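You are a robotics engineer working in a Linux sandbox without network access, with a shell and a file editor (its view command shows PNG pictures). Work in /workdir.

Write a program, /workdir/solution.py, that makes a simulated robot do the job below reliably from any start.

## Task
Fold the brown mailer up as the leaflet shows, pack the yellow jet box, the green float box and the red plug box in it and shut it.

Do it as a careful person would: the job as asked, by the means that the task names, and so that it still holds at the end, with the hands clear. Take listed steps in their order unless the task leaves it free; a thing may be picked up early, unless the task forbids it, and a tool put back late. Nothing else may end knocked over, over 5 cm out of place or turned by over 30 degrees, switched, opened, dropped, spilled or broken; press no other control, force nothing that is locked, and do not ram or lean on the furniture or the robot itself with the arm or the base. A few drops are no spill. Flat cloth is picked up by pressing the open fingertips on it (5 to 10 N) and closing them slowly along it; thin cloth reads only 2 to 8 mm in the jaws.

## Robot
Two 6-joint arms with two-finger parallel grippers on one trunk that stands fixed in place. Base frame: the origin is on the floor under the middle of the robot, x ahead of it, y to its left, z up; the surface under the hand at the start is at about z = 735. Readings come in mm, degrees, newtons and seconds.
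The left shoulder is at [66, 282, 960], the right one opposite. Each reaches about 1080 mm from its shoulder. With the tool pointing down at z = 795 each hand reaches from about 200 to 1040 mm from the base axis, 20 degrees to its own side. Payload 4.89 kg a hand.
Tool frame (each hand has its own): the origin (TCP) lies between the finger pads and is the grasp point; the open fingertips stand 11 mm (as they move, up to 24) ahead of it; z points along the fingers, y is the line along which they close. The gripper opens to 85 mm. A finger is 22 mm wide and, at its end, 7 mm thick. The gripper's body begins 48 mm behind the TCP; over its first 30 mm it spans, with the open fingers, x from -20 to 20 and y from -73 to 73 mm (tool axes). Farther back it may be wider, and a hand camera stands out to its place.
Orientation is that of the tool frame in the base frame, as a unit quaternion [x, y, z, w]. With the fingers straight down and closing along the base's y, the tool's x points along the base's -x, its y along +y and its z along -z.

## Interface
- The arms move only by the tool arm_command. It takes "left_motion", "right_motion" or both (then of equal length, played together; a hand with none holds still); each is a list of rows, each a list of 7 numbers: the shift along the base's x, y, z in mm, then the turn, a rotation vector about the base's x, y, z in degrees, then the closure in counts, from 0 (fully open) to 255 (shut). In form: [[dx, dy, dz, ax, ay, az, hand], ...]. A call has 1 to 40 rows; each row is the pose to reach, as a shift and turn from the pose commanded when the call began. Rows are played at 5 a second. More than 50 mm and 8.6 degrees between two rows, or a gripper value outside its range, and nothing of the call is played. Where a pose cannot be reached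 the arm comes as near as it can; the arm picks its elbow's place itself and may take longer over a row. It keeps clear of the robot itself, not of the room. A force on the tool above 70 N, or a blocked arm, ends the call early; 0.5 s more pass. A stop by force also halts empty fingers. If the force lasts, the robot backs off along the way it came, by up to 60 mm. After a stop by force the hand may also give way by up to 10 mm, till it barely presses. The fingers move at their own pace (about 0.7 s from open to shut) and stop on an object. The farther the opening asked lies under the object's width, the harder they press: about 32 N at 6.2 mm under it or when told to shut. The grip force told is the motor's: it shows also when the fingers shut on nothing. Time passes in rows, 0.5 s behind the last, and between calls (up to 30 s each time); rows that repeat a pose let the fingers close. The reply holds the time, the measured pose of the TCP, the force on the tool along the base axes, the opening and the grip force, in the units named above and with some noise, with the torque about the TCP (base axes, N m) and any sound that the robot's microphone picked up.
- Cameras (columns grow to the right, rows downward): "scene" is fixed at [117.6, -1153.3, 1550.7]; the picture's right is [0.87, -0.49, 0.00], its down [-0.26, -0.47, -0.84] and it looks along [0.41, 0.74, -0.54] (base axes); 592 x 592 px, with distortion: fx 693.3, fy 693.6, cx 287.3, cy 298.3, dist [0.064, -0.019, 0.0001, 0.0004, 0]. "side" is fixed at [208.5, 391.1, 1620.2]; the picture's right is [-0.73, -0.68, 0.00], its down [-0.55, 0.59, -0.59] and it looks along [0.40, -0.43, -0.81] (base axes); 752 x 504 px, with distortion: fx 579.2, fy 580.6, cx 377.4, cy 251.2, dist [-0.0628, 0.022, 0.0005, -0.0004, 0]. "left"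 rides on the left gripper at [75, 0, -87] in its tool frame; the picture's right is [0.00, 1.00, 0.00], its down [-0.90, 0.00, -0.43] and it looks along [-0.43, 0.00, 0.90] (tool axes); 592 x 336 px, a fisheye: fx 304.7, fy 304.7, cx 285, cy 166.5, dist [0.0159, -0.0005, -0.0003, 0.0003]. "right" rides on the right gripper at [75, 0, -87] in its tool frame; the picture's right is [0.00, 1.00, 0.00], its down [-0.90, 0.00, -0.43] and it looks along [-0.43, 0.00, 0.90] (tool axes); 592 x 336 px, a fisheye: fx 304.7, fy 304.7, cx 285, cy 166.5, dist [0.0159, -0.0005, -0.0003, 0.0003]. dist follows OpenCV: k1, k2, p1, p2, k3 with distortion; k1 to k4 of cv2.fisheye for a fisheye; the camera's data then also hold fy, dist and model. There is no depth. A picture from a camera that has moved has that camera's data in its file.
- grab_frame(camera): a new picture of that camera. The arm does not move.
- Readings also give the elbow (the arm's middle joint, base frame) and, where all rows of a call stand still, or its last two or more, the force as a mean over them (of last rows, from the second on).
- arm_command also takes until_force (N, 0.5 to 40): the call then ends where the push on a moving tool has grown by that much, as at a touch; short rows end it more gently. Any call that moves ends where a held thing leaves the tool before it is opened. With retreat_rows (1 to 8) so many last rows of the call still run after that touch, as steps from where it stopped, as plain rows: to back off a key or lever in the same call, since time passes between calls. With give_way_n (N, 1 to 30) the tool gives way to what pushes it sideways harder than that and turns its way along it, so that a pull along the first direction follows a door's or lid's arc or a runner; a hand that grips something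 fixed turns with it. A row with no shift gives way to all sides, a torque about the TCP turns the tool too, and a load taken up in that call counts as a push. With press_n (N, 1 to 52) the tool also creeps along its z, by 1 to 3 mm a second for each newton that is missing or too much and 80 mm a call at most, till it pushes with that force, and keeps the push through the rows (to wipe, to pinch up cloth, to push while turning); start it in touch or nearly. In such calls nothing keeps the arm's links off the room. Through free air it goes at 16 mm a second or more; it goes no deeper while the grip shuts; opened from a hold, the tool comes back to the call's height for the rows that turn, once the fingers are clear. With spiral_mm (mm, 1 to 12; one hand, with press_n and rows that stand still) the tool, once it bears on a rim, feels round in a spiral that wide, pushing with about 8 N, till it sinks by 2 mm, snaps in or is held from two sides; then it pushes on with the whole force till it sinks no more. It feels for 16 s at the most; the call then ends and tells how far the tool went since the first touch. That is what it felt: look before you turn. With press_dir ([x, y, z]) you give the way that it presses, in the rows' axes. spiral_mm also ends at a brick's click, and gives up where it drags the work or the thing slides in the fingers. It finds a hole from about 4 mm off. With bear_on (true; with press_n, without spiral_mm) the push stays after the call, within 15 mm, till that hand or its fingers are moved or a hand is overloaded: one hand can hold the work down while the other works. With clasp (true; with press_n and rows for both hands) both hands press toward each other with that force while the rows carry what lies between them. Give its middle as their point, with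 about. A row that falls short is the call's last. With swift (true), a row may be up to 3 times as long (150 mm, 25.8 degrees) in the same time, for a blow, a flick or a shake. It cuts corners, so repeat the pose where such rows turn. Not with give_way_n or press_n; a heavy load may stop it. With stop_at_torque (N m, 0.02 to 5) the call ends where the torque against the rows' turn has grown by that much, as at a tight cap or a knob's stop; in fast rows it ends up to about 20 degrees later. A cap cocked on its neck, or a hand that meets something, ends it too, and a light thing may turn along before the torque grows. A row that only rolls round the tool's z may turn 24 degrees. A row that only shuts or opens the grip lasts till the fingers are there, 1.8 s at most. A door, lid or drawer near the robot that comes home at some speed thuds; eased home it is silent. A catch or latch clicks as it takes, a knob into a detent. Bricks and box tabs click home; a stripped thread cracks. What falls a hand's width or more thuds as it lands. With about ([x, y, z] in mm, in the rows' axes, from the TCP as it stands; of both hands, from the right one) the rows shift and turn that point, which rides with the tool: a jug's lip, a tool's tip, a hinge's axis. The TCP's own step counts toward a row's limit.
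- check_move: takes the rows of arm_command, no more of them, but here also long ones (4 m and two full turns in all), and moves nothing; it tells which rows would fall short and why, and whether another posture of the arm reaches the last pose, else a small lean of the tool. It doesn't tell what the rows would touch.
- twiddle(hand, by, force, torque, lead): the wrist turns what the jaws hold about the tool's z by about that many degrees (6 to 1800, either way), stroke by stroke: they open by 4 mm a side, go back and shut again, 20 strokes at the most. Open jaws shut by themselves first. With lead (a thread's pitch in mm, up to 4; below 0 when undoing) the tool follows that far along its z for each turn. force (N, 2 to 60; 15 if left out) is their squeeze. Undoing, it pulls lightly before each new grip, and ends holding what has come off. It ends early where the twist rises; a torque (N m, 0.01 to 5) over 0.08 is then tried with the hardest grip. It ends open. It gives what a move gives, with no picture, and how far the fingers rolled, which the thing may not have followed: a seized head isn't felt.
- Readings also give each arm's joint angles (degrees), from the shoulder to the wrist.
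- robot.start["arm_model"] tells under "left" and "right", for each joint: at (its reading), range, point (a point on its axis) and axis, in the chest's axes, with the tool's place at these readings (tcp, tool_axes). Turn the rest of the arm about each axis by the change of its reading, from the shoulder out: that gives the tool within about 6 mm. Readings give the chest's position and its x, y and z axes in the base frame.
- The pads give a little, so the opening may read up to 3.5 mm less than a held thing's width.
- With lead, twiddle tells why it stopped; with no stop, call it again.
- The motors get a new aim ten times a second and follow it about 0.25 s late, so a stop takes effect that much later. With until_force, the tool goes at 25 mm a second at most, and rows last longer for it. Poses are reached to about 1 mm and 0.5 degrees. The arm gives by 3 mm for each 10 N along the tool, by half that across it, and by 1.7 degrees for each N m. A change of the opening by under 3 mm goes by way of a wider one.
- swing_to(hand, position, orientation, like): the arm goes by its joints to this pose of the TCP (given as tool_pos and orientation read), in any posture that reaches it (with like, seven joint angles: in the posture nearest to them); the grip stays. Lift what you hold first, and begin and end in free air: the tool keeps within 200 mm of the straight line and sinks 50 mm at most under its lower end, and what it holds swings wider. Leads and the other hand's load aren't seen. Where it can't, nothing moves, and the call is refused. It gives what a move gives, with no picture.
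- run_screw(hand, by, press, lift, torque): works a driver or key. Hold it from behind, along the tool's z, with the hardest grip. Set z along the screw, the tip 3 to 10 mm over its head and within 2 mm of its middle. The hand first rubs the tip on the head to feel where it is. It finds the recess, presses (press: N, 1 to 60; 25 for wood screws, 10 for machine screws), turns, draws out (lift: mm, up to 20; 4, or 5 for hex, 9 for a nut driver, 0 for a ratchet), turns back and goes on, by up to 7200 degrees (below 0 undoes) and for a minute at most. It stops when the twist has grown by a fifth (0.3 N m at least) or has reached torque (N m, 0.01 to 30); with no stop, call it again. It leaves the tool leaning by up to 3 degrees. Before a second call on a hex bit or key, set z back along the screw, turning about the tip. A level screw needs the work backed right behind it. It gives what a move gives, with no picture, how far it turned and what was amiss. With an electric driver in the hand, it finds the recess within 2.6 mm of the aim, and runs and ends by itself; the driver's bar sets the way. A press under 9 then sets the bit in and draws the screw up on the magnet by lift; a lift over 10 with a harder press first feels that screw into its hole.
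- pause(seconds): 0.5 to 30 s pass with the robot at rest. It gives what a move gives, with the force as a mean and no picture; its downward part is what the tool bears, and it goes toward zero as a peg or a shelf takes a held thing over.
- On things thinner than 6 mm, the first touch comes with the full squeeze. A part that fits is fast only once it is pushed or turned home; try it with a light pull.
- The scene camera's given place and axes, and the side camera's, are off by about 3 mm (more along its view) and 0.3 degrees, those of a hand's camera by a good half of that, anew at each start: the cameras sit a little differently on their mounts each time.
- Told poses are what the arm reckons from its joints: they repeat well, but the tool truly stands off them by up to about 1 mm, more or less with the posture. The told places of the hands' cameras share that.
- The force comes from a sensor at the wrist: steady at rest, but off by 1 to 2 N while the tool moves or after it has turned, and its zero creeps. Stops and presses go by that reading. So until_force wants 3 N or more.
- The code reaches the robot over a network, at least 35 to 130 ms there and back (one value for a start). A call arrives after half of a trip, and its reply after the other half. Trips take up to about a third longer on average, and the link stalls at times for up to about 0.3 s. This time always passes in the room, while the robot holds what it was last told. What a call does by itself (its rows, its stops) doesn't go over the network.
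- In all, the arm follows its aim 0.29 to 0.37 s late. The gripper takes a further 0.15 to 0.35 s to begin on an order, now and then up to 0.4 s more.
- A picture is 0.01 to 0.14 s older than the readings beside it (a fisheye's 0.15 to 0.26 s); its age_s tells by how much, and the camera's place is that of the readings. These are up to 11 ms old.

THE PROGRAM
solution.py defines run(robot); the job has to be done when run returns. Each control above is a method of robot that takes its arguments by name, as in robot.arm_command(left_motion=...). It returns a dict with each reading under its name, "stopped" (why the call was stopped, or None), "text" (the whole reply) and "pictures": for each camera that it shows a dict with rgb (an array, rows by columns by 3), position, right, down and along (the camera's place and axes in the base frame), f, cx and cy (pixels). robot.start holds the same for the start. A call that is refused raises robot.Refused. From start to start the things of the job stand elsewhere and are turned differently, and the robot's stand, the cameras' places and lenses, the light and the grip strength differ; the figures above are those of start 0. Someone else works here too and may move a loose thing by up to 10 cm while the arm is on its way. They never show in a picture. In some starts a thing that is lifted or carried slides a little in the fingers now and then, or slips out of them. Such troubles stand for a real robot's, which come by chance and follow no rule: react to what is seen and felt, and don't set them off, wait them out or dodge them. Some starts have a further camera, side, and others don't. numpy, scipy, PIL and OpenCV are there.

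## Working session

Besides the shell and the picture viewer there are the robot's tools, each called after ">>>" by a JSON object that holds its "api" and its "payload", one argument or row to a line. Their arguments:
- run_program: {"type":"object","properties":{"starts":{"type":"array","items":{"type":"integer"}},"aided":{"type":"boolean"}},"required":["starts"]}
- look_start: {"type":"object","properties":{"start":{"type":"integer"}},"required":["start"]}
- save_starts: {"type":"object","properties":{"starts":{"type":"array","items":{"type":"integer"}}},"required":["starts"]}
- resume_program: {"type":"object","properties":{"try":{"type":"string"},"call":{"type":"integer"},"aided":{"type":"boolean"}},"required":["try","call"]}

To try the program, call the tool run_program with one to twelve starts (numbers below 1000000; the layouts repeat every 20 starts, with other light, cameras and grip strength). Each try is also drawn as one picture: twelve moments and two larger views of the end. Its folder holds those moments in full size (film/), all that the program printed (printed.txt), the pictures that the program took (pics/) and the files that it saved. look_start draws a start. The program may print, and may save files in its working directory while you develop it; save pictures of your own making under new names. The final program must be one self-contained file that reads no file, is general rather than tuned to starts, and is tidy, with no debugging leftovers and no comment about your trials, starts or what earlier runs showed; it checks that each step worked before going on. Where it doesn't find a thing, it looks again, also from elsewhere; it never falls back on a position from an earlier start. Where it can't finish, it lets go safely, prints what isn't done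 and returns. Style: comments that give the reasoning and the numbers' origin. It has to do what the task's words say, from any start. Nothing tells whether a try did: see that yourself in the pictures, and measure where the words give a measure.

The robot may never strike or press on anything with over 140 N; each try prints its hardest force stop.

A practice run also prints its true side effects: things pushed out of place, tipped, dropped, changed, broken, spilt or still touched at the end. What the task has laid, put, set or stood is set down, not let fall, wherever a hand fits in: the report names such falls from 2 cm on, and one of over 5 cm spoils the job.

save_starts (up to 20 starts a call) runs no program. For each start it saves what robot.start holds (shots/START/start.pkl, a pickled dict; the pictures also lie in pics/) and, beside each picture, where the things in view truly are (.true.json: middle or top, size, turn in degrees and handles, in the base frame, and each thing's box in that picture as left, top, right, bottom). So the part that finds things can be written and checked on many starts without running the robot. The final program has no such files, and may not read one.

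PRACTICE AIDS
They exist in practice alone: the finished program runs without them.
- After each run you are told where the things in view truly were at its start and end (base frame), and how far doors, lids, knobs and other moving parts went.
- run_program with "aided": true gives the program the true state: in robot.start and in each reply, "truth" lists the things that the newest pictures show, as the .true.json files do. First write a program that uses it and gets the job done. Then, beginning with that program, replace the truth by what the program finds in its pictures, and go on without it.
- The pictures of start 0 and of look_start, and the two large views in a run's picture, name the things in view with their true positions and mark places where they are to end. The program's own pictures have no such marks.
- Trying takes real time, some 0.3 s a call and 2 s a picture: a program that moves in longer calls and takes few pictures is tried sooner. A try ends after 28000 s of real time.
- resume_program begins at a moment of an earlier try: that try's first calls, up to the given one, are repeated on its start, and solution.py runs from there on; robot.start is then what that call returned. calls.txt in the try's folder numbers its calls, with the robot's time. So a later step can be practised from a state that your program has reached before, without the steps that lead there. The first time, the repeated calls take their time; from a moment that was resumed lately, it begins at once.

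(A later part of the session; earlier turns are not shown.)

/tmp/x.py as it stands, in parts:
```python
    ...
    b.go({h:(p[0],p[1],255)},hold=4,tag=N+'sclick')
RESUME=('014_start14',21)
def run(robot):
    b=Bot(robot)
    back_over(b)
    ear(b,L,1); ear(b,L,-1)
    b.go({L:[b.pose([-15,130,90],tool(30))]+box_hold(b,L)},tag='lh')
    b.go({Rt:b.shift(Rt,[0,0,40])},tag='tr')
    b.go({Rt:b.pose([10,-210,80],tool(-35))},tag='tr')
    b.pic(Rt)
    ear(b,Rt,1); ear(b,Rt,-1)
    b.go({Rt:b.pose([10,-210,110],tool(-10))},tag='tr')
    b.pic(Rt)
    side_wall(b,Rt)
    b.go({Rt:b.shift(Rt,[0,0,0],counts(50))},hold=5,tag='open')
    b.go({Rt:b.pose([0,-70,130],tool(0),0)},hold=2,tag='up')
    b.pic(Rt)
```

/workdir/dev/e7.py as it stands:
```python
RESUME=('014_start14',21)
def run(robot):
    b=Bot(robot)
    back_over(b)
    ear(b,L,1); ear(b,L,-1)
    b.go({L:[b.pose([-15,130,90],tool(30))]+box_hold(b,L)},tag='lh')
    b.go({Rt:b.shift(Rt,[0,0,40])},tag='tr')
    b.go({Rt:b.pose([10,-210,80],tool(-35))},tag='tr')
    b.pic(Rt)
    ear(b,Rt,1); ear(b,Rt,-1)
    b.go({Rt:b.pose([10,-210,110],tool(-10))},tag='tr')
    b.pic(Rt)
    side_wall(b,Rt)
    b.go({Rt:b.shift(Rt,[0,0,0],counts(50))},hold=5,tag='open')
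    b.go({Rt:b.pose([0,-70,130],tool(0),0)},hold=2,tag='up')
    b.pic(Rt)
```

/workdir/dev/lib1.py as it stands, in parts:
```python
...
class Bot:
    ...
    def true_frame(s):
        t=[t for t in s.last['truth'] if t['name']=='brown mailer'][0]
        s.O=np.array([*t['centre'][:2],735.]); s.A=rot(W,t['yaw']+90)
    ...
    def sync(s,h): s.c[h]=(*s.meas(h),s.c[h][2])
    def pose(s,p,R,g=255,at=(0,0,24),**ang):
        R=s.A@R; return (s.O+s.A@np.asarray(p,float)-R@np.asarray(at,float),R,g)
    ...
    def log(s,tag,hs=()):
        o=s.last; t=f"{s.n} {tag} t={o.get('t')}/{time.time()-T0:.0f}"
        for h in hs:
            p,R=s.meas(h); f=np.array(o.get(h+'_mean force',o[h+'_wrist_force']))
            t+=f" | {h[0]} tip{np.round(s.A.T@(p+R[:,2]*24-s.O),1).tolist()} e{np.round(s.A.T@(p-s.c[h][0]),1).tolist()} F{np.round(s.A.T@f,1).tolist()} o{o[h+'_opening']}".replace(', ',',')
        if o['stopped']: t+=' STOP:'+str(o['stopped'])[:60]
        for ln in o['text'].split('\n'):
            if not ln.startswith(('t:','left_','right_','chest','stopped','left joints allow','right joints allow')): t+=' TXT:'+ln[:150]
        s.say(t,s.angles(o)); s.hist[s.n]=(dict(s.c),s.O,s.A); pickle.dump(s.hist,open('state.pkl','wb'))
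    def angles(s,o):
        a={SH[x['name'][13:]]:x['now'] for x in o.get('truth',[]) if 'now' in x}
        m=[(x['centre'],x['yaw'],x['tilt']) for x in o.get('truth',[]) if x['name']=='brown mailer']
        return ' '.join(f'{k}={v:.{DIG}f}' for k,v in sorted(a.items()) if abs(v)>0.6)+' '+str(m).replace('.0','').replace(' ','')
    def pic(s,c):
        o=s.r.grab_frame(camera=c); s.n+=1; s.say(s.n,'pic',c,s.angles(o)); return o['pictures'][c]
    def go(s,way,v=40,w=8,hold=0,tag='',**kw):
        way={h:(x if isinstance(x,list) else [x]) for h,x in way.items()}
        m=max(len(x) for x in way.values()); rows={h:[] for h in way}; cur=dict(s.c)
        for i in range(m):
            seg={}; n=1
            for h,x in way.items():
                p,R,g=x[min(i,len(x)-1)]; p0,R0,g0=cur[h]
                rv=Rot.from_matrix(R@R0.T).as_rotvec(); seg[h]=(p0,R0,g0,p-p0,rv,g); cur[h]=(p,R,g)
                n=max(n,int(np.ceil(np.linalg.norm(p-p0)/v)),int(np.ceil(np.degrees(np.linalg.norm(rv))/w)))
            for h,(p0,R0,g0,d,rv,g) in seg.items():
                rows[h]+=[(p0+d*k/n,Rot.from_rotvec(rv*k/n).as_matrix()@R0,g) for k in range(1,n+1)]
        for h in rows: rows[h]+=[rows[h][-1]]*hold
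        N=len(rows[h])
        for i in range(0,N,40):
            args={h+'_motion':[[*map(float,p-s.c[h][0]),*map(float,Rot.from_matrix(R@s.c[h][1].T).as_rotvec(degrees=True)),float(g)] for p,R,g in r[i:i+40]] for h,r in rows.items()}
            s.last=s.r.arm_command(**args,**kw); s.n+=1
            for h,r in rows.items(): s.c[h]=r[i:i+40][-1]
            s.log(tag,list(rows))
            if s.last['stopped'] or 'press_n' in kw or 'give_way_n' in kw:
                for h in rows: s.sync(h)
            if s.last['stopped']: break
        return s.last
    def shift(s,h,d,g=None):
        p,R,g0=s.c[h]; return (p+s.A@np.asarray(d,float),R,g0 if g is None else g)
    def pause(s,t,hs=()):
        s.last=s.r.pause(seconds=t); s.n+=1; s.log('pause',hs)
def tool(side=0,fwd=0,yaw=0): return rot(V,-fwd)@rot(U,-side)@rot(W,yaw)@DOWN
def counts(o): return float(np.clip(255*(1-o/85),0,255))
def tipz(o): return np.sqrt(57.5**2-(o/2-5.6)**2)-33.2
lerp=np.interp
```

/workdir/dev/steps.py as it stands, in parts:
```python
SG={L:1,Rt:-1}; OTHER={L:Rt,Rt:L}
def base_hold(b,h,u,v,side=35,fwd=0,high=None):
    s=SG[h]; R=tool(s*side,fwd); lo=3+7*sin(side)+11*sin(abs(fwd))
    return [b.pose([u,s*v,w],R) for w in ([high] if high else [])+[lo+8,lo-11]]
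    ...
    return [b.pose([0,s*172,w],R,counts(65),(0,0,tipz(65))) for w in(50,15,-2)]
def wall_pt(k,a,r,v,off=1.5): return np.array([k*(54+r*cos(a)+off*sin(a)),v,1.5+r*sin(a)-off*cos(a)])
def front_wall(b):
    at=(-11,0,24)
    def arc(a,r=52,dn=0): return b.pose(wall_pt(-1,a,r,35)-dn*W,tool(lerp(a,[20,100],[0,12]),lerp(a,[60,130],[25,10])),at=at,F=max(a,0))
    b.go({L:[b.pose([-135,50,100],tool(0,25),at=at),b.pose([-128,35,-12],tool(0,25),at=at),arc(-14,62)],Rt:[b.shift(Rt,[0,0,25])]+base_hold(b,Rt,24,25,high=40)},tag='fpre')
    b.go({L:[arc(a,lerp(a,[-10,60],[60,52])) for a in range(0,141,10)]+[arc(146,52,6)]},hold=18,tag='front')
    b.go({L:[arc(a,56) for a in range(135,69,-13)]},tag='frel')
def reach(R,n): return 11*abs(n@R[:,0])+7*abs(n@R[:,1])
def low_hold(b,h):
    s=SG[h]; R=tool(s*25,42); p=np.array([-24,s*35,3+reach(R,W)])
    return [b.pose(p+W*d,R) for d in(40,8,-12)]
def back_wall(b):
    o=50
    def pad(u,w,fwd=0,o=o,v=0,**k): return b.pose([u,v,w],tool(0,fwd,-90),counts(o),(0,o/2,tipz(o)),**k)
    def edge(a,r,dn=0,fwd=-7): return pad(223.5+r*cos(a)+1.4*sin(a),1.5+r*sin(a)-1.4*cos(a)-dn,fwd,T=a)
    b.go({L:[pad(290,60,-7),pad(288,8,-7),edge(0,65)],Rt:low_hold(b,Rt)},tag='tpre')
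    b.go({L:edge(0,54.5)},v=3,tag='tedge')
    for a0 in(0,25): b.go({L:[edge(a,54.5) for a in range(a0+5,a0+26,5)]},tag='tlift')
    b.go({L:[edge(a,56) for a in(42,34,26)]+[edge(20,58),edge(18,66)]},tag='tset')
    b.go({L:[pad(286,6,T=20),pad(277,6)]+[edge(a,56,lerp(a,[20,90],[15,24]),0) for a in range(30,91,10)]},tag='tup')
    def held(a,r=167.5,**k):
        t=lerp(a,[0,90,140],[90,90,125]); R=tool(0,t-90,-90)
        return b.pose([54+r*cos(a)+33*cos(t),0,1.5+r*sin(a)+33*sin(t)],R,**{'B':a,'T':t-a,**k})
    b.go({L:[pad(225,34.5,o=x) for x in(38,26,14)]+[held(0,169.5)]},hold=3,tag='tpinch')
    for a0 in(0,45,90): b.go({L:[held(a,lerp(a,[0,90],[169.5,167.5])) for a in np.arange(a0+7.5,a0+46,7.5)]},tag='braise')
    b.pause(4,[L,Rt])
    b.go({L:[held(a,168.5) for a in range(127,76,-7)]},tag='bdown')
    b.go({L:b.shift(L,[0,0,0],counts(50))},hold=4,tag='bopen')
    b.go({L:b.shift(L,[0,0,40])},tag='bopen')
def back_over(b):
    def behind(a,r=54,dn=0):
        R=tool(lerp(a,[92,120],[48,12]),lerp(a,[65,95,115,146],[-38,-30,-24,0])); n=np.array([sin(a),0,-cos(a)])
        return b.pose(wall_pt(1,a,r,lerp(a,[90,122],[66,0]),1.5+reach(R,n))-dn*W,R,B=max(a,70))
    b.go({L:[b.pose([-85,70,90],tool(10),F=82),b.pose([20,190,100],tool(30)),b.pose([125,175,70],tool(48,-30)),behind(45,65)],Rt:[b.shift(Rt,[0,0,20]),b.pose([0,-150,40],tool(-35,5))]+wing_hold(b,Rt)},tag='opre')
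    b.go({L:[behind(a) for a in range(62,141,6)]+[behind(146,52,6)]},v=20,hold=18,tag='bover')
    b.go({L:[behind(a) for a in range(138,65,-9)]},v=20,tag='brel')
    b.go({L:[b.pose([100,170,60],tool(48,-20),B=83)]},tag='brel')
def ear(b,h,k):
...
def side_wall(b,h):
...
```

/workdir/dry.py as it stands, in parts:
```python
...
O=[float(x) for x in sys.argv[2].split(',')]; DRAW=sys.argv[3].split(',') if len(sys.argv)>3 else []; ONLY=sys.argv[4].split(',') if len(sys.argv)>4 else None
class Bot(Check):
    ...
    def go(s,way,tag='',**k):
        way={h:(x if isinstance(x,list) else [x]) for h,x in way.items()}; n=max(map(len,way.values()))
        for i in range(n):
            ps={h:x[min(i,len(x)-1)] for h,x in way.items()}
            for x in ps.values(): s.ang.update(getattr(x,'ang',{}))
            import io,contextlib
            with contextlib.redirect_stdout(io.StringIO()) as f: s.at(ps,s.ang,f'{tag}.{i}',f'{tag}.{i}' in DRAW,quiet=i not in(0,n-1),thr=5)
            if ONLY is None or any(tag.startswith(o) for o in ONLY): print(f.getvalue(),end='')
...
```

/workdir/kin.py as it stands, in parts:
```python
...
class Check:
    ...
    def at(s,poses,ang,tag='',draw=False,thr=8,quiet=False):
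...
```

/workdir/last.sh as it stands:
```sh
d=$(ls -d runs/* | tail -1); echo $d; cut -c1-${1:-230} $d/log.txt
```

```bash
cd /workdir
python3 - <<'E'
s=open('/workdir/dev/lib1.py').read()
s=s.replace("""        return ' '.join(f'{k}={v:.{DIG}f}' for k,v in sorted(a.items()) if abs(v)>0.6)+' '+str(m).replace('.0','').replace(' ','')""",
"""        old=s.__dict__.setdefault('old',{}); ch={k:v for k,v in sorted(a.items()) if abs(v-old.get(k,0))>0.8}; old.update(ch)
        t=' '.join(f'{k}={v:.{DIG}f}' for k,v in ch.items())
        if m and m!=old.get('m'):
            old['m']=m; t+=' '+str(m).replace('.0','').replace(' ',''); s.off=np.linalg.norm(np.array(m[0][0][:2])-s.O[:2])
        return t""")
s=s.replace("pickle.dump(s.hist,open('state.pkl','wb'))","pickle.dump(s.hist,open('state.pkl','wb'))\n        if ABORT and(getattr(s,'off',0)>ABORT or o['stopped']): s.pic('scene'); s.pic(L); s.pic(Rt); raise SystemError('abort')")
s=s.replace("DIG=0;","DIG=0; ABORT=10;")
s=s.replace("""p,R,g=x[min(i,len(x)-1)]; p0""","""wp=x[min(i,len(x)-1)]; p,R,g=wp[:3]; vv=wp[3] if len(wp)>3 else v; p0""").replace("np.linalg.norm(p-p0)/v)","np.linalg.norm(p-p0)/vv)")
s=s.replace("for h in rows: s.sync(h)","for h in((L,Rt) if s.last['stopped'] else rows): s.sync(h)")
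s=s.replace("'chest','stopped',","'chest','stopped','stops so far',")
open('/workdir/dev/lib1.py','w').write(s)
s=open('/workdir/dev/steps.py').read()
a=s.index('def base_hold'); e=s.index('def wall_pt')
s=s[:a]+'''def reach(R,n): return 11*abs(n@R[:,0])+7*abs(n@R[:,1])
def land(b,p,R,g=255,at=(0,0,24),deep=8):
    p=np.array(p,float)+W*(3+(reach(R,W) if g==255 else 11*abs(R[2,0])))
    return [b.pose(p+W*14,R,g,at),b.pose(p+W*4,R,g,at)+(6,),b.pose(p-W*deep,R,g,at)+(4,)]
def base_hold(b,h,u,v,side=35,fwd=0,high=None):
    s=SG[h]; R=tool(s*side,fwd)
    return ([b.pose([u,s*v,high],R)] if high else [])+land(b,[u,s*v,0],R)
def box_hold(b,h):
    s=SG[h]; R=tool(s*18,0,-s*55)
    return [b.pose(np.array([0,s*16,9])-R[:,2]*100,R)]+land(b,[0,s*16,0],R)
def wing_hold(b,h):
    s=SG[h]; R=tool(s*25,0,-s*90); k=(counts(65),(0,0,tipz(65)))
    return [b.pose([0,s*172,50],R,*k)]+land(b,[0,s*172,0],R,*k)
def low_hold(b,h): return base_hold(b,h,-24,35,25,42,60)
'''+s[e:]
a=s.index('def reach',s.index('def wall_pt')); e=s.index('def back_wall')
s=s[:a]+s[e:]
open('/workdir/dev/steps.py','w').write(s)
s=open('/workdir/dry.py').read()
s=s.replace("s.at(ps,","s.at({h:x[:3] for h,x in ps.items()},")
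open('/workdir/dry.py','w').write(s)
s=open('/workdir/dev/e7.py').read()
s=s.replace("('014_start14',21)","('015_start14',31)").replace("    back_over(b)\n    ear(b,L,1); ear(b,L,-1)\n","").replace("tool(30))]+box_hold","tool(30),B=80,F=80,Lbe=88,Lfe=88)]+box_hold")
open('/workdir/dev/e7.py','w').write(s)
E
cat dev/steps.py dev/e7.py > /tmp/x.py; python3 dry.py /tmp/x.py 510,83 x lh,Rsroll | cut -c1-200; cat dev/lib1.py dev/steps.py dev/e7.py > solution.py
```

```text
lh.0 |l q[-8,12,131,138,60,-9] |r
lh.1 |l |r
lh.2 |l |r
lh.3 |l |r
lh.4 |l q[13,30,123,157,72,-42] base*0 Lbe:coup0 |r
Rsroll.0 |l base*0 B:coup4 Lid:coup1 Lbe:coup0 |r q[20,29,117,157,62,23] Ro*1 Ri*0 HH47
Rsroll.1 |l base*0 B:coup4 Lid:coup1 Lbe:coup0 |r q[28,30,107,142,81,28] Ro*1 Ro:pad3 Rt:pad4 Ri*0 HH30
Rsroll.0 |l base*0 B:coup4 Lid:coup1 Lbe:coup0 |r q[30,32,104,137,87,30] Rfe:pad4 Ro*1 Ro:pad1 Rt:pad3 Ri*0 Ri:pad3 HH20
Rsroll.1 |l base*0 B:coup4 Lid:coup1 Lbe:coup0 |r q[31,33,103,136,90,31] Rfe:pad4 Rbe:pad4 Ro*1 Ro:pad1 Rt:pad2 Ri*0 Ri:pad2 HH15
Rsroll.0 |l base*0 B:coup4 Lid:coup1 Lbe:coup0 |r q[31,33,103,136,90,31] Rfe:pad4 Rbe:pad4 Ro*1 Ro:pad1 Rt:pad2 Ri*0 Ri:pad1 HH19
Rsroll.1 |l base*0 B:coup4 Lid:coup1 Lbe:coup0 |r q[31,33,104,137,90,31] Rfe:pad4 Rbe:pad4 Ro*1 Ro:pad1 Rt:pad2 Ri*0 Ri:pad0 HH22
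```

>>> {"api": "resume_program", "payload": {
  "try": "015_start14",
  "call": 31,
  "aided": true
}}

```text
start 14: the program crashed; ended at 91 s after 5 calls; force stops 0; side effects: parts mailer is still touched; picture: runs/016_start14/film.png
truly, at the start (base frame, mm): brown mailer middle [510.0, 83.0, 736.0], turned -90.0 degrees; yellow jet box middle [510.0, 402.0, 743.0], turned -81.0 degrees; brown mailer inside top [514.0, 83.0, 738.0], turned -90.0 degrees; green float box middle [678.0, 319.0, 747.0], turned -146.0 degrees; red plug box middle [494.0, -287.0, 746.0], turned -45.0 degrees; brown mailer left inner wall middle [509.0, 275.0, 736.0], turned to 0.0 degrees (shut 90.0, open 0.0); brown mailer left wall top middle [509.0, 240.0, 736.0], turned to 0.0 degrees (shut 90.0, open 0.0); brown mailer left outer wall middle [510.0, 204.0, 736.0], turned to -0.0 degrees (shut 90.0, open 0.0); brown mailer left front ear middle [425.0, 192.0, 736.0], turned to -0.0 degrees (shut 90.0, open 0.0); brown mailer left back ear middle [595.0, 192.0, 736.0], turned to 0.0 degrees (shut 90.0, open 0.0); brown mailer left lid wing middle [681.0, 184.0, 736.0], turned to 0.0 degrees (shut 90.0, open 0.0); mailer leaflet middle [747.0, -348.0, 868.0], turned -91.0 degrees; brown mailer right back ear middle [595.0, -25.0, 736.0], turned to 0.0 degrees (shut 90.0, open 0.0); brown mailer front wall middle [424.0, 83.0, 736.0], turned to -0.0 degrees (shut 90.0, open 0.0); brown mailer right lid wing middle [682.0, -17.0, 736.0], turned to 0.0 degrees (shut 90.0, open 0.0); brown mailer back wall middle [597.0, 83.0, 736.0], turned to -0.0 degrees (shut 90.0, open 0.0)
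truly, at the end (base frame, mm): brown mailer middle [511.0, 83.0, 736.0], turned -90.0 degrees; yellow jet box middle [510.0, 402.0, 743.0], turned -81.0 degrees; brown mailer inside top [515.0, 83.0, 738.0], turned -90.0 degrees; green float box middle [678.0, 319.0, 747.0], turned -146.0 degrees; red plug box middle [494.0, -287.0, 746.0], turned -45.0 degrees; brown mailer right inner wall middle [510.0, -110.0, 737.0], turned to 0.5 degrees (shut 90.0, open 0.0); brown mailer right wall top middle [510.0, -74.0, 737.0], turned to -0.5 degrees (shut 90.0, open 0.0); brown mailer front wall middle [450.0, 83.0, 768.0], turned to 77.0 degrees (shut 90.0, open 0.0); brown mailer back wall middle [573.0, 82.0, 768.0], turned to 75.8 degrees (shut 90.0, open 0.0); brown mailer right outer wall middle [511.0, -38.0, 737.0], turned to 0.1 degrees (shut 90.0, open 0.0); brown mailer left front ear middle [474.0, 169.0, 772.0], turned to 86.8 degrees (shut 90.0, open 0.0); brown mailer left back ear middle [550.0, 170.0, 772.0], turned to 84.4 degrees (shut 90.0, open 0.0); brown mailer right back ear middle [575.0, -26.0, 766.0], turned to -5.7 degrees (shut 90.0, open 0.0); brown mailer right front ear middle [446.0, -25.0, 766.0], turned to -10.0 degrees (shut 90.0, open 0.0); brown mailer left outer wall middle [512.0, 204.0, 737.0], turned to 0.0 degrees (shut 90.0, open 0.0); brown mailer lid middle [594.0, 82.0, 851.0], turned to 0.5 degrees (shut 90.0, open 0.0)
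truly, parts that move: brown mailer left inner wall turns from 90 (shut) to 0 (open) degrees: 0 at the start, 0 to 0 on the way, -0 at the end; brown mailer left wall top turns from 90 (shut) to 0 (open) degrees: 0 at the start, 0 to 0 on the way, 0 at the end; brown mailer left outer wall turns from 90 (shut) to 0 (open) degrees: -0 at the start, -0 to -0 on the way, 0 at the end; brown mailer left front ear turns from 90 (shut) to 0 (open) degrees: -0 at the start, -10 to 157.3 on the way, 86.8 at the end; brown mailer left back ear turns from 90 (shut) to 0 (open) degrees: 0 at the start, -19.7 to 153 on the way, 84.4 at the end; brown mailer left lid wing turns from 90 (shut) to 0 (open) degrees: 0 at the start, 0 to 0 on the way, 0 at the end; brown mailer right back ear turns from 90 (shut) to 0 (open) degrees: 0 at the start, -19.7 to 0 on the way, -5.7 at the end; brown mailer front wall turns from 90 (shut) to 0 (open) degrees: -0 at the start, -0 to 82.4 on the way, 77 at the end
Traceback (most recent call last):
  File "solution.py", line 164, in run
    b.go({Rt:b.shift(Rt,[0,0,40])},tag='tr')
    ~~~~^^^^^^^^^^^^^^^^^^^^^^^^^^^^^^^^^^^^
  File "solution.py", line 72, in go
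    s.log(tag,list(rows))
    ~~~~~^^^^^^^^^^^^^^^^
  File "solution.py", line 44, in log
    if ABORT and(getattr(s,'off',0)>ABORT or o['stopped']): s.pic('scene'); s.pic(L); s.pic(Rt); raise SystemError('abort')
                                                                                                 ^^^^^^^^^^^^^^^^^^^^^^^^^^
SystemError: abort
```

```bash
cd /workdir; sh last.sh 300 | sed 's/t=[0-9./]* //'
```

```text
runs/016_start14
32 lh | l tip[-0.2,15.7,5.3] e[-0.1,-0.2,6.2] F[-1.8,0.9,15.9] o0.0 B=76 F=77 Lbe=84 Lfe=87 Rbe=-6 Rfe=-10 [([511,83,736],-90,0)]
33 tr | r tip[-0.4,-168.7,20.1] e[-0.4,0.6,-12.1] F[-4.0,3.3,0.3] o64.1 STOP:stopped in row 1 (right hand): the held thing left the tool; 
34 pic scene 
35 pic left 
36 pic right 
```

```bash
cd /workdir; sed -i "s/b.go({Rt:b.shift(Rt,\[0,0,40\])},tag='tr')/b.go({Rt:b.shift(Rt,[0,0,40],counts(75))},v=10,tag='tr')/" dev/e7.py; sed -i "s/raise SystemError('abort')/raise SystemExit(0)/" dev/lib1.py; cat dev/lib1.py dev/steps.py dev/e7.py > solution.py
```

```text
(no output)
```

>>> {"api": "resume_program", "payload": {
  "try": "015_start14",
  "call": 31,
  "aided": true
}}

```text
start 14: the program ran to its end; ended at 141 s after 27 calls; force stops 0; side effects: parts mailer is still touched; picture: runs/017_start14/film.png
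truly, at the start (base frame, mm): brown mailer middle [510.0, 83.0, 736.0], turned -90.0 degrees; yellow jet box middle [510.0, 402.0, 743.0], turned -81.0 degrees; brown mailer inside top [514.0, 83.0, 738.0], turned -90.0 degrees; green float box middle [678.0, 319.0, 747.0], turned -146.0 degrees; red plug box middle [494.0, -287.0, 746.0], turned -45.0 degrees; brown mailer left inner wall middle [509.0, 275.0, 736.0], turned to 0.0 degrees (shut 90.0, open 0.0); brown mailer left wall top middle [509.0, 240.0, 736.0], turned to 0.0 degrees (shut 90.0, open 0.0); brown mailer left outer wall middle [510.0, 204.0, 736.0], turned to -0.0 degrees (shut 90.0, open 0.0); brown mailer left front ear middle [425.0, 192.0, 736.0], turned to -0.0 degrees (shut 90.0, open 0.0); brown mailer left back ear middle [595.0, 192.0, 736.0], turned to 0.0 degrees (shut 90.0, open 0.0); brown mailer left lid wing middle [681.0, 184.0, 736.0], turned to 0.0 degrees (shut 90.0, open 0.0); mailer leaflet middle [747.0, -348.0, 868.0], turned -91.0 degrees; brown mailer right back ear middle [595.0, -25.0, 736.0], turned to 0.0 degrees (shut 90.0, open 0.0); brown mailer front wall middle [424.0, 83.0, 736.0], turned to -0.0 degrees (shut 90.0, open 0.0); brown mailer right lid wing middle [682.0, -17.0, 736.0], turned to 0.0 degrees (shut 90.0, open 0.0); brown mailer back wall middle [597.0, 83.0, 736.0], turned to -0.0 degrees (shut 90.0, open 0.0)
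truly, at the end (base frame, mm): brown mailer middle [512.0, 81.0, 736.0], turned -90.0 degrees; yellow jet box middle [510.0, 402.0, 743.0], turned -81.0 degrees; brown mailer inside top [516.0, 81.0, 738.0], turned -90.0 degrees; green float box middle [678.0, 319.0, 747.0], turned -146.0 degrees; red plug box middle [494.0, -287.0, 746.0], turned -45.0 degrees; brown mailer front wall middle [452.0, 82.0, 768.0], turned to 78.0 degrees (shut 90.0, open 0.0); brown mailer back wall middle [573.0, 81.0, 768.0], turned to 77.8 degrees (shut 90.0, open 0.0); brown mailer left front ear middle [476.0, 168.0, 772.0], turned to 86.7 degrees (shut 90.0, open 0.0); brown mailer right inner wall middle [512.0, -26.0, 812.0], turned to 70.4 degrees (shut 90.0, open 0.0); brown mailer right lid wing middle [591.0, -20.0, 851.0], turned to 0.0 degrees (shut 90.0, open 0.0); brown mailer left outer wall middle [513.0, 202.0, 737.0], turned to 0.3 degrees (shut 90.0, open 0.0); brown mailer lid middle [591.0, 81.0, 851.0], turned to 0.4 degrees (shut 90.0, open 0.0); brown mailer right front ear middle [475.0, -5.0, 772.0], turned to 87.1 degrees (shut 90.0, open 0.0); brown mailer right wall top middle [512.0, -50.0, 790.0], turned to 21.9 degrees (shut 90.0, open 0.0); brown mailer right back ear middle [549.0, -6.0, 772.0], turned to 84.6 degrees (shut 90.0, open 0.0); brown mailer tuck flap middle [602.0, 81.0, 931.0], turned to 11.3 degrees (shut 90.0, open 0.0)
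truly, parts that move: brown mailer left inner wall turns from 90 (shut) to 0 (open) degrees: 0 at the start, 0 to 0 on the way, -0 at the end; brown mailer left wall top turns from 90 (shut) to 0 (open) degrees: 0 at the start, 0 to 0 on the way, -0 at the end; brown mailer left outer wall turns from 90 (shut) to 0 (open) degrees: -0 at the start, -0 to 0.3 on the way, 0.3 at the end; brown mailer left front ear turns from 90 (shut) to 0 (open) degrees: -0 at the start, -0 to 86.8 on the way, 86.7 at the end; brown mailer left back ear turns from 90 (shut) to 0 (open) degrees: 0 at the start, 0 to 84.4 on the way, 84.3 at the end; brown mailer left lid wing turns from 90 (shut) to 0 (open) degrees: 0 at the start, 0 to 0 on the way, 0 at the end; brown mailer right back ear turns from 90 (shut) to 0 (open) degrees: 0 at the start, -5.7 to 153.1 on the way, 84.6 at the end; brown mailer front wall turns from 90 (shut) to 0 (open) degrees: -0 at the start, -0 to 78.1 on the way, 78 at the end
```

```bash
cd /workdir; sh last.sh 300 | sed 's/t=[0-9./]* //'
```

```text
runs/017_start14
32 lh | l tip[-0.2,15.7,5.3] e[-0.1,-0.2,6.2] F[-1.8,0.9,15.9] o0.0 B=76 F=77 Lbe=84 Lfe=87 Rbe=-6 Rfe=-10 [([511,83,736],-90,0)]
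33 tr | r tip[-0.8,-169.3,32.4] e[-0.8,0.0,0.2] F[-3.3,3.4,0.0] o75.1 
34 tr | r tip[9.8,-210.5,80.1] e[-0.3,-0.5,0.0] F[-0.9,0.7,-0.2] o0.0 
35 pic right 
36 Rbepre | r tip[84.6,-116.9,14.2] e[-0.1,-0.0,0.2] F[-0.5,0.6,-1.2] o0.0 
37 Rbe | r tip[28.9,-54.0,14.4] e[-1.1,-0.1,0.4] F[-1.6,0.2,-0.0] o0.0 B=78 Rbe=153
38 Rberel | r tip[23.1,-124.4,30.3] e[-0.3,0.2,0.3] F[-1.1,0.8,-1.0] o0.0 Rbe=85
39 Rfepre | r tip[-86.2,-116.0,13.8] e[-0.4,0.6,-0.2] F[-1.0,-0.2,-0.4] o0.0  [([512,83,736],-90,0)]
40 Rfe | r tip[-29.7,-54.6,14.0] e[-0.7,-0.3,-0.1] F[0.2,-0.3,-0.3] o0.0 F=78 Rfe=159
41 Rferel | r tip[-23.8,-125.4,29.6] e[-0.4,0.1,-0.4] F[-0.7,0.3,-0.5] o0.0 Rfe=88
42 tr | r tip[9.2,-209.5,110.4] e[-0.8,0.5,0.4] F[-1.3,-0.3,0.2] o0.0 
43 pic right 
44 Rspre | r tip[-2.4,-235.6,-0.1] e[-0.4,0.0,0.6] F[0.6,0.6,-0.5] o0.0 
45 Rsedge | r tip[-2.4,-228.1,-0.1] e[-0.4,-2.8,0.6] F[-1.0,-8.6,0.2] o0.0 
46 Rslift | r tip[-2.3,-220.3,30.9] e[-0.2,-2.1,0.5] F[-0.3,-6.5,0.8] o0.0 Ri=14 Rt=14
47 Rslift | r tip[-2.0,-197.8,55.0] e[0.0,-1.4,1.3] F[1.0,-5.0,3.8] o0.0 Ri=45
48 Rsset | r tip[-2.3,-235.1,26.0] e[-0.3,0.7,0.5] F[-0.4,0.6,-0.2] o0.0 Ri=19 Rt=2
49 Rsraise | r tip[-1.8,-160.3,68.5] e[0.1,-0.1,0.2] F[-0.1,-1.1,-1.3] o30.0 Ri=37 Ro=38 Rt=12
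50 Rsraise | r tip[-2.7,-108.8,67.7] e[-0.7,0.5,1.1] F[-0.3,-0.9,1.2] o61.9 Ri=36 Ro=73
51 Rsraise | r tip[-2.6,-68.4,64.8] e[-0.6,-0.5,0.7] F[-0.8,-0.8,0.4] o61.9 Rbe=104 Rfe=105 Ri=38 Ro=93 Rt=13
52 Rsroll | r tip[-2.6,-69.6,54.9] e[-0.6,-0.4,1.0] F[0.3,-0.4,1.6] o42.5 Rbe=90 Rfe=90 Ri=79 Ro=90 Rt=30
53 Rsroll | r tip[-2.7,-73.3,35.6] e[-0.7,0.9,0.2] F[-2.1,-1.0,5.6] o33.1 Ri=120 Rt=22
54 Rsroll | r tip[-2.7,-79.7,32.6] e[-0.7,1.5,2.4] F[-2.2,4.8,5.7] o19.9 Ri=124 Rt=37
55 Rsclick | r tip[-2.4,-84.0,31.7] e[-0.4,1.2,1.4] F[-0.9,5.3,2.7] o13.7 Rt=47 [([512,81,736],-90,0)]
56 open | r tip[-2.6,-84.3,32.0] e[-0.6,1.0,1.7] F[-0.6,0.5,0.7] o49.9 Rbe=89 Ri=110 Ro=89 Rt=35
57 up | r tip[-0.5,-70.4,130.5] e[-0.5,-0.3,0.5] F[-1.1,0.3,-0.1] o85.2 Rbe=85 Rfe=87 Ri=70 Rt=22
58 pic right 
```

View /workdir/runs/017_start14/film.png

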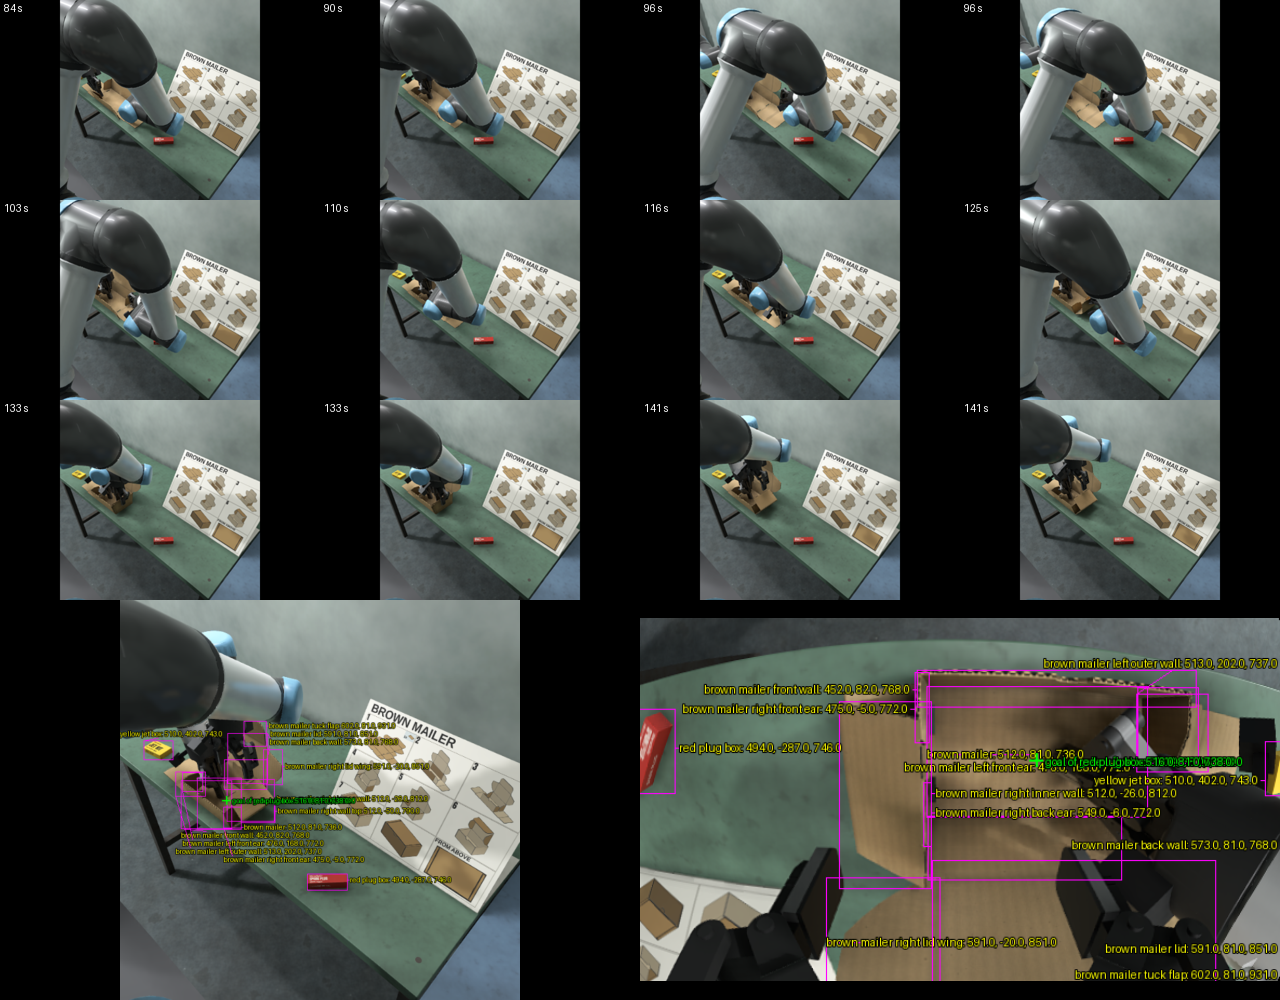

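```bash
cd /workdir; cat > dev/e8.py <<'E'
RESUME=('017_start14',55); DIG=1
def run(robot):
    b=Bot(robot); b.pic(Rt)
    for i in range(4): b.go({Rt:b.shift(Rt,[0,0,-4])},v=2,hold=3,tag='dn')
    b.pause(3,[Rt])
    for k in range(2):
        b.go({Rt:b.shift(Rt,[0,0,0],counts(19))},hold=3,tag='op')
        b.go({Rt:b.shift(Rt,[0,0,16])},v=8,tag='up')
        b.go({Rt:b.shift(Rt,[0,0,0],255)},hold=3,tag='cl')
        b.go({Rt:b.shift(Rt,[0,0,-16])},v=2,hold=3,tag='dn')
    b.go({Rt:b.shift(Rt,[0,0,0],counts(40))},hold=5,tag='open')
    b.pic(Rt)
E
cat dev/lib1.py dev/steps.py dev/e8.py > solution.py
```

```text
(no output)
```

>>> {"api": "resume_program", "payload": {
  "try": "017_start14",
  "call": 55,
  "aided": true
}}

```text
start 14: the program ran to its end; ended at 169 s after 16 calls; force stops 0; side effects: parts mailer is still touched; parts mailer right inner is still touched; picture: runs/018_start14/film.png
truly, at the start (base frame, mm): brown mailer middle [510.0, 83.0, 736.0], turned -90.0 degrees; yellow jet box middle [510.0, 402.0, 743.0], turned -81.0 degrees; brown mailer inside top [514.0, 83.0, 738.0], turned -90.0 degrees; green float box middle [678.0, 319.0, 747.0], turned -146.0 degrees; red plug box middle [494.0, -287.0, 746.0], turned -45.0 degrees; brown mailer left inner wall middle [509.0, 275.0, 736.0], turned to 0.0 degrees (shut 90.0, open 0.0); brown mailer left wall top middle [509.0, 240.0, 736.0], turned to 0.0 degrees (shut 90.0, open 0.0); brown mailer left outer wall middle [510.0, 204.0, 736.0], turned to -0.0 degrees (shut 90.0, open 0.0); brown mailer left front ear middle [425.0, 192.0, 736.0], turned to -0.0 degrees (shut 90.0, open 0.0); brown mailer left back ear middle [595.0, 192.0, 736.0], turned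 to 0.0 degrees (shut 90.0, open 0.0); brown mailer left lid wing middle [681.0, 184.0, 736.0], turned to 0.0 degrees (shut 90.0, open 0.0); mailer leaflet middle [747.0, -348.0, 868.0], turned -91.0 degrees; brown mailer right back ear middle [595.0, -25.0, 736.0], turned to 0.0 degrees (shut 90.0, open 0.0); brown mailer front wall middle [424.0, 83.0, 736.0], turned to -0.0 degrees (shut 90.0, open 0.0); brown mailer right lid wing middle [682.0, -17.0, 736.0], turned to 0.0 degrees (shut 90.0, open 0.0); brown mailer back wall middle [597.0, 83.0, 736.0], turned to -0.0 degrees (shut 90.0, open 0.0)
truly, at the end (base frame, mm): brown mailer middle [513.0, 82.0, 736.0], turned -90.0 degrees; yellow jet box middle [510.0, 402.0, 743.0], turned -81.0 degrees; brown mailer inside top [517.0, 82.0, 738.0], turned -90.0 degrees; green float box middle [678.0, 319.0, 747.0], turned -146.0 degrees; red plug box middle [494.0, -287.0, 746.0], turned -45.0 degrees; brown mailer right wall top middle [513.0, -5.0, 804.0], turned to 47.9 degrees (shut 90.0, open 0.0); brown mailer right inner wall middle [513.0, 11.0, 777.0], turned to 107.4 degrees (shut 90.0, open 0.0); brown mailer right outer wall middle [513.0, -7.0, 769.0], turned to 88.9 degrees (shut 90.0, open 0.0); brown mailer right front ear middle [477.0, -3.0, 771.0], turned to 89.2 degrees (shut 90.0, open 0.0); brown mailer right back ear middle [549.0, -3.0, 771.0], turned to 89.2 degrees (shut 90.0, open 0.0); brown mailer front wall middle [454.0, 82.0, 768.0], turned to 80.4 degrees (shut 90.0, open 0.0); brown mailer back wall middle [572.0, 82.0, 769.0], turned to 80.4 degrees (shut 90.0, open 0.0); brown mailer left front ear middle [477.0, 168.0, 771.0], turned to 86.7 degrees (shut 90.0, open 0.0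); brown mailer left outer wall middle [513.0, 203.0, 737.0], turned to 0.2 degrees (shut 90.0, open 0.0); brown mailer right lid wing middle [586.0, -19.0, 852.0], turned to 0.0 degrees (shut 90.0, open 0.0); brown mailer lid middle [586.0, 82.0, 852.0], turned to 0.4 degrees (shut 90.0, open 0.0)
truly, parts that move: brown mailer left inner wall turns from 90 (shut) to 0 (open) degrees: 0 at the start, 0 to 0 on the way, -0 at the end; brown mailer left wall top turns from 90 (shut) to 0 (open) degrees: 0 at the start, 0 to 0 on the way, -0 at the end; brown mailer left outer wall turns from 90 (shut) to 0 (open) degrees: -0 at the start, -0 to 0.3 on the way, 0.2 at the end; brown mailer left front ear turns from 90 (shut) to 0 (open) degrees: -0 at the start, -0 to 86.8 on the way, 86.7 at the end; brown mailer left back ear turns from 90 (shut) to 0 (open) degrees: 0 at the start, 0 to 84.4 on the way, 84.3 at the end; brown mailer left lid wing turns from 90 (shut) to 0 (open) degrees: 0 at the start, 0 to 0 on the way, 0 at the end; brown mailer right back ear turns from 90 (shut) to 0 (open) degrees: 0 at the start, -5.7 to 153.1 on the way, 89.2 at the end; brown mailer front wall turns from 90 (shut) to 0 (open) degrees: -0 at the start, -0 to 80.4 on the way, 80.4 at the end
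```

```bash
cd /workdir; sh last.sh 300 | sed 's/t=[0-9./]* //'
```

```text
runs/018_start14
56 pic right B=77.6 F=77.8 Lbe=84.3 Lfe=86.7 Rbe=89.9 Rfe=89.9 Ri=123.9 Ro=90.4 R[([512,81,736],-90,0)]
57 dn | r tip[-2.5,-85.2,31.1] e[-0.5,0.0,4.8] F[-3.7,-0.2,11.9] o12.0 Ri=123.0 Rt=51.4
58 dn | r tip[-2.3,-86.5,30.5] e[-0.3,-1.2,8.2] F[-4.1,-4.6,20.8] o9.1 B=78.5 Rt=56.5
59 dn | r tip[-2.2,-86.5,30.4] e[-0.3,-1.2,12.1] F[-7.1,-7.4,29.2] o9.1 F=78.9 [([513,82,736],-90,0)]
60 dn | r tip[-2.1,-86.4,30.3] e[-0.2,-1.1,16.0] F[-8.8,-9.7,38.6] o9.1 Ri=122.1
61 pause | r tip[-1.9,-86.2,30.2] e[0.0,-0.9,15.9] F[-8.6,-9.3,38.2] o9.1 B=79.8 Ri=121.0 Rt=58.6
62 op | r tip[-2.1,-85.9,30.5] e[-0.2,-0.7,16.2] F[-0.8,1.4,0.8] o19.2 F=79.9 Ri=119.5 Rt=51.1
63 up | r tip[-2.8,-84.8,29.9] e[-0.8,0.3,-0.4] F[-0.1,1.7,-0.7] o19.2 Rt=49.0
64 cl | r tip[-2.5,-86.3,29.8] e[-0.5,-1.0,-0.5] F[-2.2,-0.4,0.1] o9.1 Ri=122.3 Rt=57.1
65 dn | r tip[-2.4,-86.2,29.6] e[-0.4,-0.9,15.3] F[-9.0,-10.4,36.0] o9.1 Ri=120.5 Rt=59.1
66 op | r tip[-2.5,-85.9,29.9] e[-0.5,-0.7,15.6] F[-0.4,1.3,0.0] o19.2 Ri=118.7 Rt=52.2
67 up | r tip[-2.4,-84.6,30.0] e[-0.4,0.6,-0.3] F[-0.5,1.4,-1.4] o19.2 Ri=119.6 Rt=49.2
68 cl | r tip[-2.4,-86.3,30.2] e[-0.4,-0.9,-0.1] F[-0.3,-1.3,-0.7] o9.1 Ri=122.1 Rt=57.4
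69 dn | r tip[-2.3,-86.1,30.0] e[-0.3,-0.8,15.7] F[-9.0,-10.6,36.9] o9.1 Ri=120.0 Rt=59.5
70 open | r tip[-2.4,-86.0,30.4] e[-0.5,-0.7,16.1] F[-1.2,0.4,-0.2] o40.1 Ri=107.4 Ro=88.9 Rt=47.9
71 pic right 
```

```bash
cd /workdir
python3 - <<'E'
s=open('/workdir/dev/steps.py').read()
a=s.index('def front_wall'); e=s.index('def back_wall')
s=s[:a]+'''def front_arc(b,a,r=None,dn=0):
    r=r or lerp(a,[-10,60],[60,54])
    return b.pose(wall_pt(-1,a,r,lerp(a,[90,120],[25,0]))-dn*W,tool(lerp(a,[20,100],[0,8]),lerp(a,[60,130],[25,10])),at=(-11,0,24),F=max(a,0))
def front_wall(b):
    at=(-11,0,24)
    b.go({L:[b.pose([-135,50,100],tool(0,25),at=at),b.pose([-128,25,-12],tool(0,25),at=at),front_arc(b,-14,62)],Rt:[b.shift(Rt,[0,0,25])]+base_hold(b,Rt,10,35,high=40)},tag='fpre')
    b.go({L:[front_arc(b,a) for a in range(0,91,10)]},hold=3,tag='front')
    b.go({L:[front_arc(b,a) for a in range(80,29,-10)]},tag='frel')
def front_over(b,top=160):
    b.go({L:[b.pose([20,190,100],tool(30)),b.pose([-110,80,100],tool(10,20)),front_arc(b,25,75),front_arc(b,25)]},tag='fpre')
    b.go({L:[front_arc(b,a) for a in range(35,136,10)]},tag='fover')
    for t in(148,top): b.go({L:[front_arc(b,a,dn=(a-132)*.35) for a in(t-8,t-4,t)]},hold=3,tag='fover')
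    b.pause(3,[L])
    b.go({L:[front_arc(b,a,56) for a in range(top-5,69,-10)]},tag='frel')
'''+s[e:]
s=s.replace("def back_over(b):","def back_over(b,top=160):")
s=s.replace("""    b.go({L:[behind(a) for a in range(62,141,6)]+[behind(146,52,6)]},v=20,hold=18,tag='bover')
    b.go({L:[behind(a) for a in range(138,65,-9)]},v=20,tag='brel')""","""    b.go({L:[behind(a) for a in range(62,135,6)]},v=20,tag='bover')
    for t in(148,top): b.go({L:[behind(a,dn=(a-132)*.35) for a in(t-8,t-4,t)]},hold=3,tag='bover')
    b.pause(3,[L])
    b.go({L:[behind(a) for a in range(top-5,69,-9)]},v=20,tag='brel')""")
s=s.replace("[b.pose([-85,70,90],tool(10),F=82),b.pose([20,190,100]","[b.pose([-125,50,80],tool(10,20),F=45),b.pose([20,190,100]")
open('/workdir/dev/steps.py','w').write(s)
open('/workdir/dev/e7.py','w').write('''RESUME=('014_start14',18)
def run(robot):
    b=Bot(robot)
    front_wall(b); back_over(b); front_over(b)
    b.go({L:b.pose([-100,100,60],tool(25,10),F=88,B=88)},tag='tr')
    ear(b,L,-1)
    b.go({L:b.pose([20,175,40],tool(45))},tag='tr')
    ear(b,L,1)
    b.go({L:[b.pose([0,130,90],tool(30))]+box_hold(b,L)},tag='lh')
    b.go({Rt:b.shift(Rt,[0,0,40],counts(75))},v=10,tag='tr')
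    b.go({Rt:b.pose([10,-210,80],tool(-35))},tag='tr')
    b.pic(Rt)
    ear(b,Rt,1); ear(b,Rt,-1)
    b.go({Rt:b.pose([10,-210,110],tool(-10))},tag='tr')
    b.pic(Rt); b.true_frame()
    side_wall(b,Rt)
    b.go({Rt:b.shift(Rt,[0,0,-6])},v=2,hold=3,tag='dn')
    b.go({Rt:b.shift(Rt,[0,0,6],counts(50))},hold=5,tag='open')
    b.pic(Rt)
''')
E
cat dev/lib1.py dev/steps.py dev/e7.py > solution.py
```

```text
(no output)
```

>>> {"api": "resume_program", "payload": {
  "try": "014_start14",
  "call": 18,
  "aided": true
}}

```text
start 14: the program ran to its end; ended at 90 s after 21 calls; force stops 0; side effects: parts mailer left front ear is still touched; parts mailer right inner is still touched; picture: runs/019_start14/film.png
truly, at the start (base frame, mm): brown mailer middle [510.0, 83.0, 736.0], turned -90.0 degrees; yellow jet box middle [510.0, 402.0, 743.0], turned -81.0 degrees; brown mailer inside top [514.0, 83.0, 738.0], turned -90.0 degrees; green float box middle [678.0, 319.0, 747.0], turned -146.0 degrees; red plug box middle [494.0, -287.0, 746.0], turned -45.0 degrees; brown mailer left inner wall middle [509.0, 275.0, 736.0], turned to 0.0 degrees (shut 90.0, open 0.0); brown mailer left wall top middle [509.0, 240.0, 736.0], turned to 0.0 degrees (shut 90.0, open 0.0); brown mailer left outer wall middle [510.0, 204.0, 736.0], turned to -0.0 degrees (shut 90.0, open 0.0); brown mailer left front ear middle [425.0, 192.0, 736.0], turned to -0.0 degrees (shut 90.0, open 0.0); brown mailer left back ear middle [595.0, 192.0, 736.0], turned to 0.0 degrees (shut 90.0, open 0.0); brown mailer left lid wing middle [681.0, 184.0, 736.0], turned to 0.0 degrees (shut 90.0, open 0.0); mailer leaflet middle [747.0, -348.0, 868.0], turned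 -91.0 degrees; brown mailer right back ear middle [595.0, -25.0, 736.0], turned to 0.0 degrees (shut 90.0, open 0.0); brown mailer front wall middle [424.0, 83.0, 736.0], turned to -0.0 degrees (shut 90.0, open 0.0); brown mailer right lid wing middle [682.0, -17.0, 736.0], turned to 0.0 degrees (shut 90.0, open 0.0); brown mailer back wall middle [597.0, 83.0, 736.0], turned to -0.0 degrees (shut 90.0, open 0.0)
truly, at the end (base frame, mm): brown mailer middle [523.0, 82.0, 737.0], turned -94.0 degrees; yellow jet box middle [510.0, 402.0, 743.0], turned -81.0 degrees; brown mailer inside top [527.0, 82.0, 738.0], turned -94.0 degrees; green float box middle [678.0, 319.0, 747.0], turned -146.0 degrees; red plug box middle [494.0, -287.0, 746.0], turned -45.0 degrees; brown mailer right inner wall middle [510.0, -110.0, 736.0], turned to 0.5 degrees (shut 90.0, open 0.0); brown mailer right wall top middle [512.0, -75.0, 736.0], turned to -0.5 degrees (shut 90.0, open 0.0); brown mailer left front ear middle [455.0, 183.0, 768.0], turned to -62.3 degrees (shut 90.0, open 0.0); brown mailer right outer wall middle [515.0, -39.0, 736.0], turned to -0.0 degrees (shut 90.0, open 0.0); brown mailer right back ear middle [582.0, -27.0, 768.0], turned to -36.3 degrees (shut 90.0, open 0.0); brown mailer right front ear middle [449.0, -17.0, 768.0], turned to -37.1 degrees (shut 90.0, open 0.0); brown mailer left outer wall middle [531.0, 203.0, 737.0], turned to 0.1 degrees (shut 90.0, open 0.0); brown mailer left wall top middle [533.0, 238.0, 737.0], turned to 0.0 degrees (shut 90.0, open 0.0); brown mailer right lid wing middle [564.0, -22.0, 854.0], turned to 0.0 degrees (shut 90.0, open 0.0); brown mailer left inner wall middle [536.0, 273.0, 737.0], turned to -0.0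 degrees (shut 90.0, open 0.0); brown mailer front wall middle [470.0, 85.0, 769.0], turned to 91.5 degrees (shut 90.0, open 0.0)
truly, parts that move: brown mailer left inner wall turns from 90 (shut) to 0 (open) degrees: 0 at the start, 0 to 0 on the way, -0 at the end; brown mailer left wall top turns from 90 (shut) to 0 (open) degrees: 0 at the start, 0 to 0 on the way, 0 at the end; brown mailer left outer wall turns from 90 (shut) to 0 (open) degrees: -0 at the start, -0 to 0.1 on the way, 0.1 at the end; brown mailer left front ear turns from 90 (shut) to 0 (open) degrees: -0 at the start, -74.7 to -0 on the way, -62.3 at the end; brown mailer left back ear turns from 90 (shut) to 0 (open) degrees: 0 at the start, -74.8 to 0 on the way, -36.3 at the end; brown mailer left lid wing turns from 90 (shut) to 0 (open) degrees: 0 at the start, 0 to 0 on the way, 0 at the end; brown mailer right back ear turns from 90 (shut) to 0 (open) degrees: 0 at the start, -74.8 to 0 on the way, -36.3 at the end; brown mailer front wall turns from 90 (shut) to 0 (open) degrees: -0 at the start, -0 to 161.9 on the way, 91.5 at the end
```

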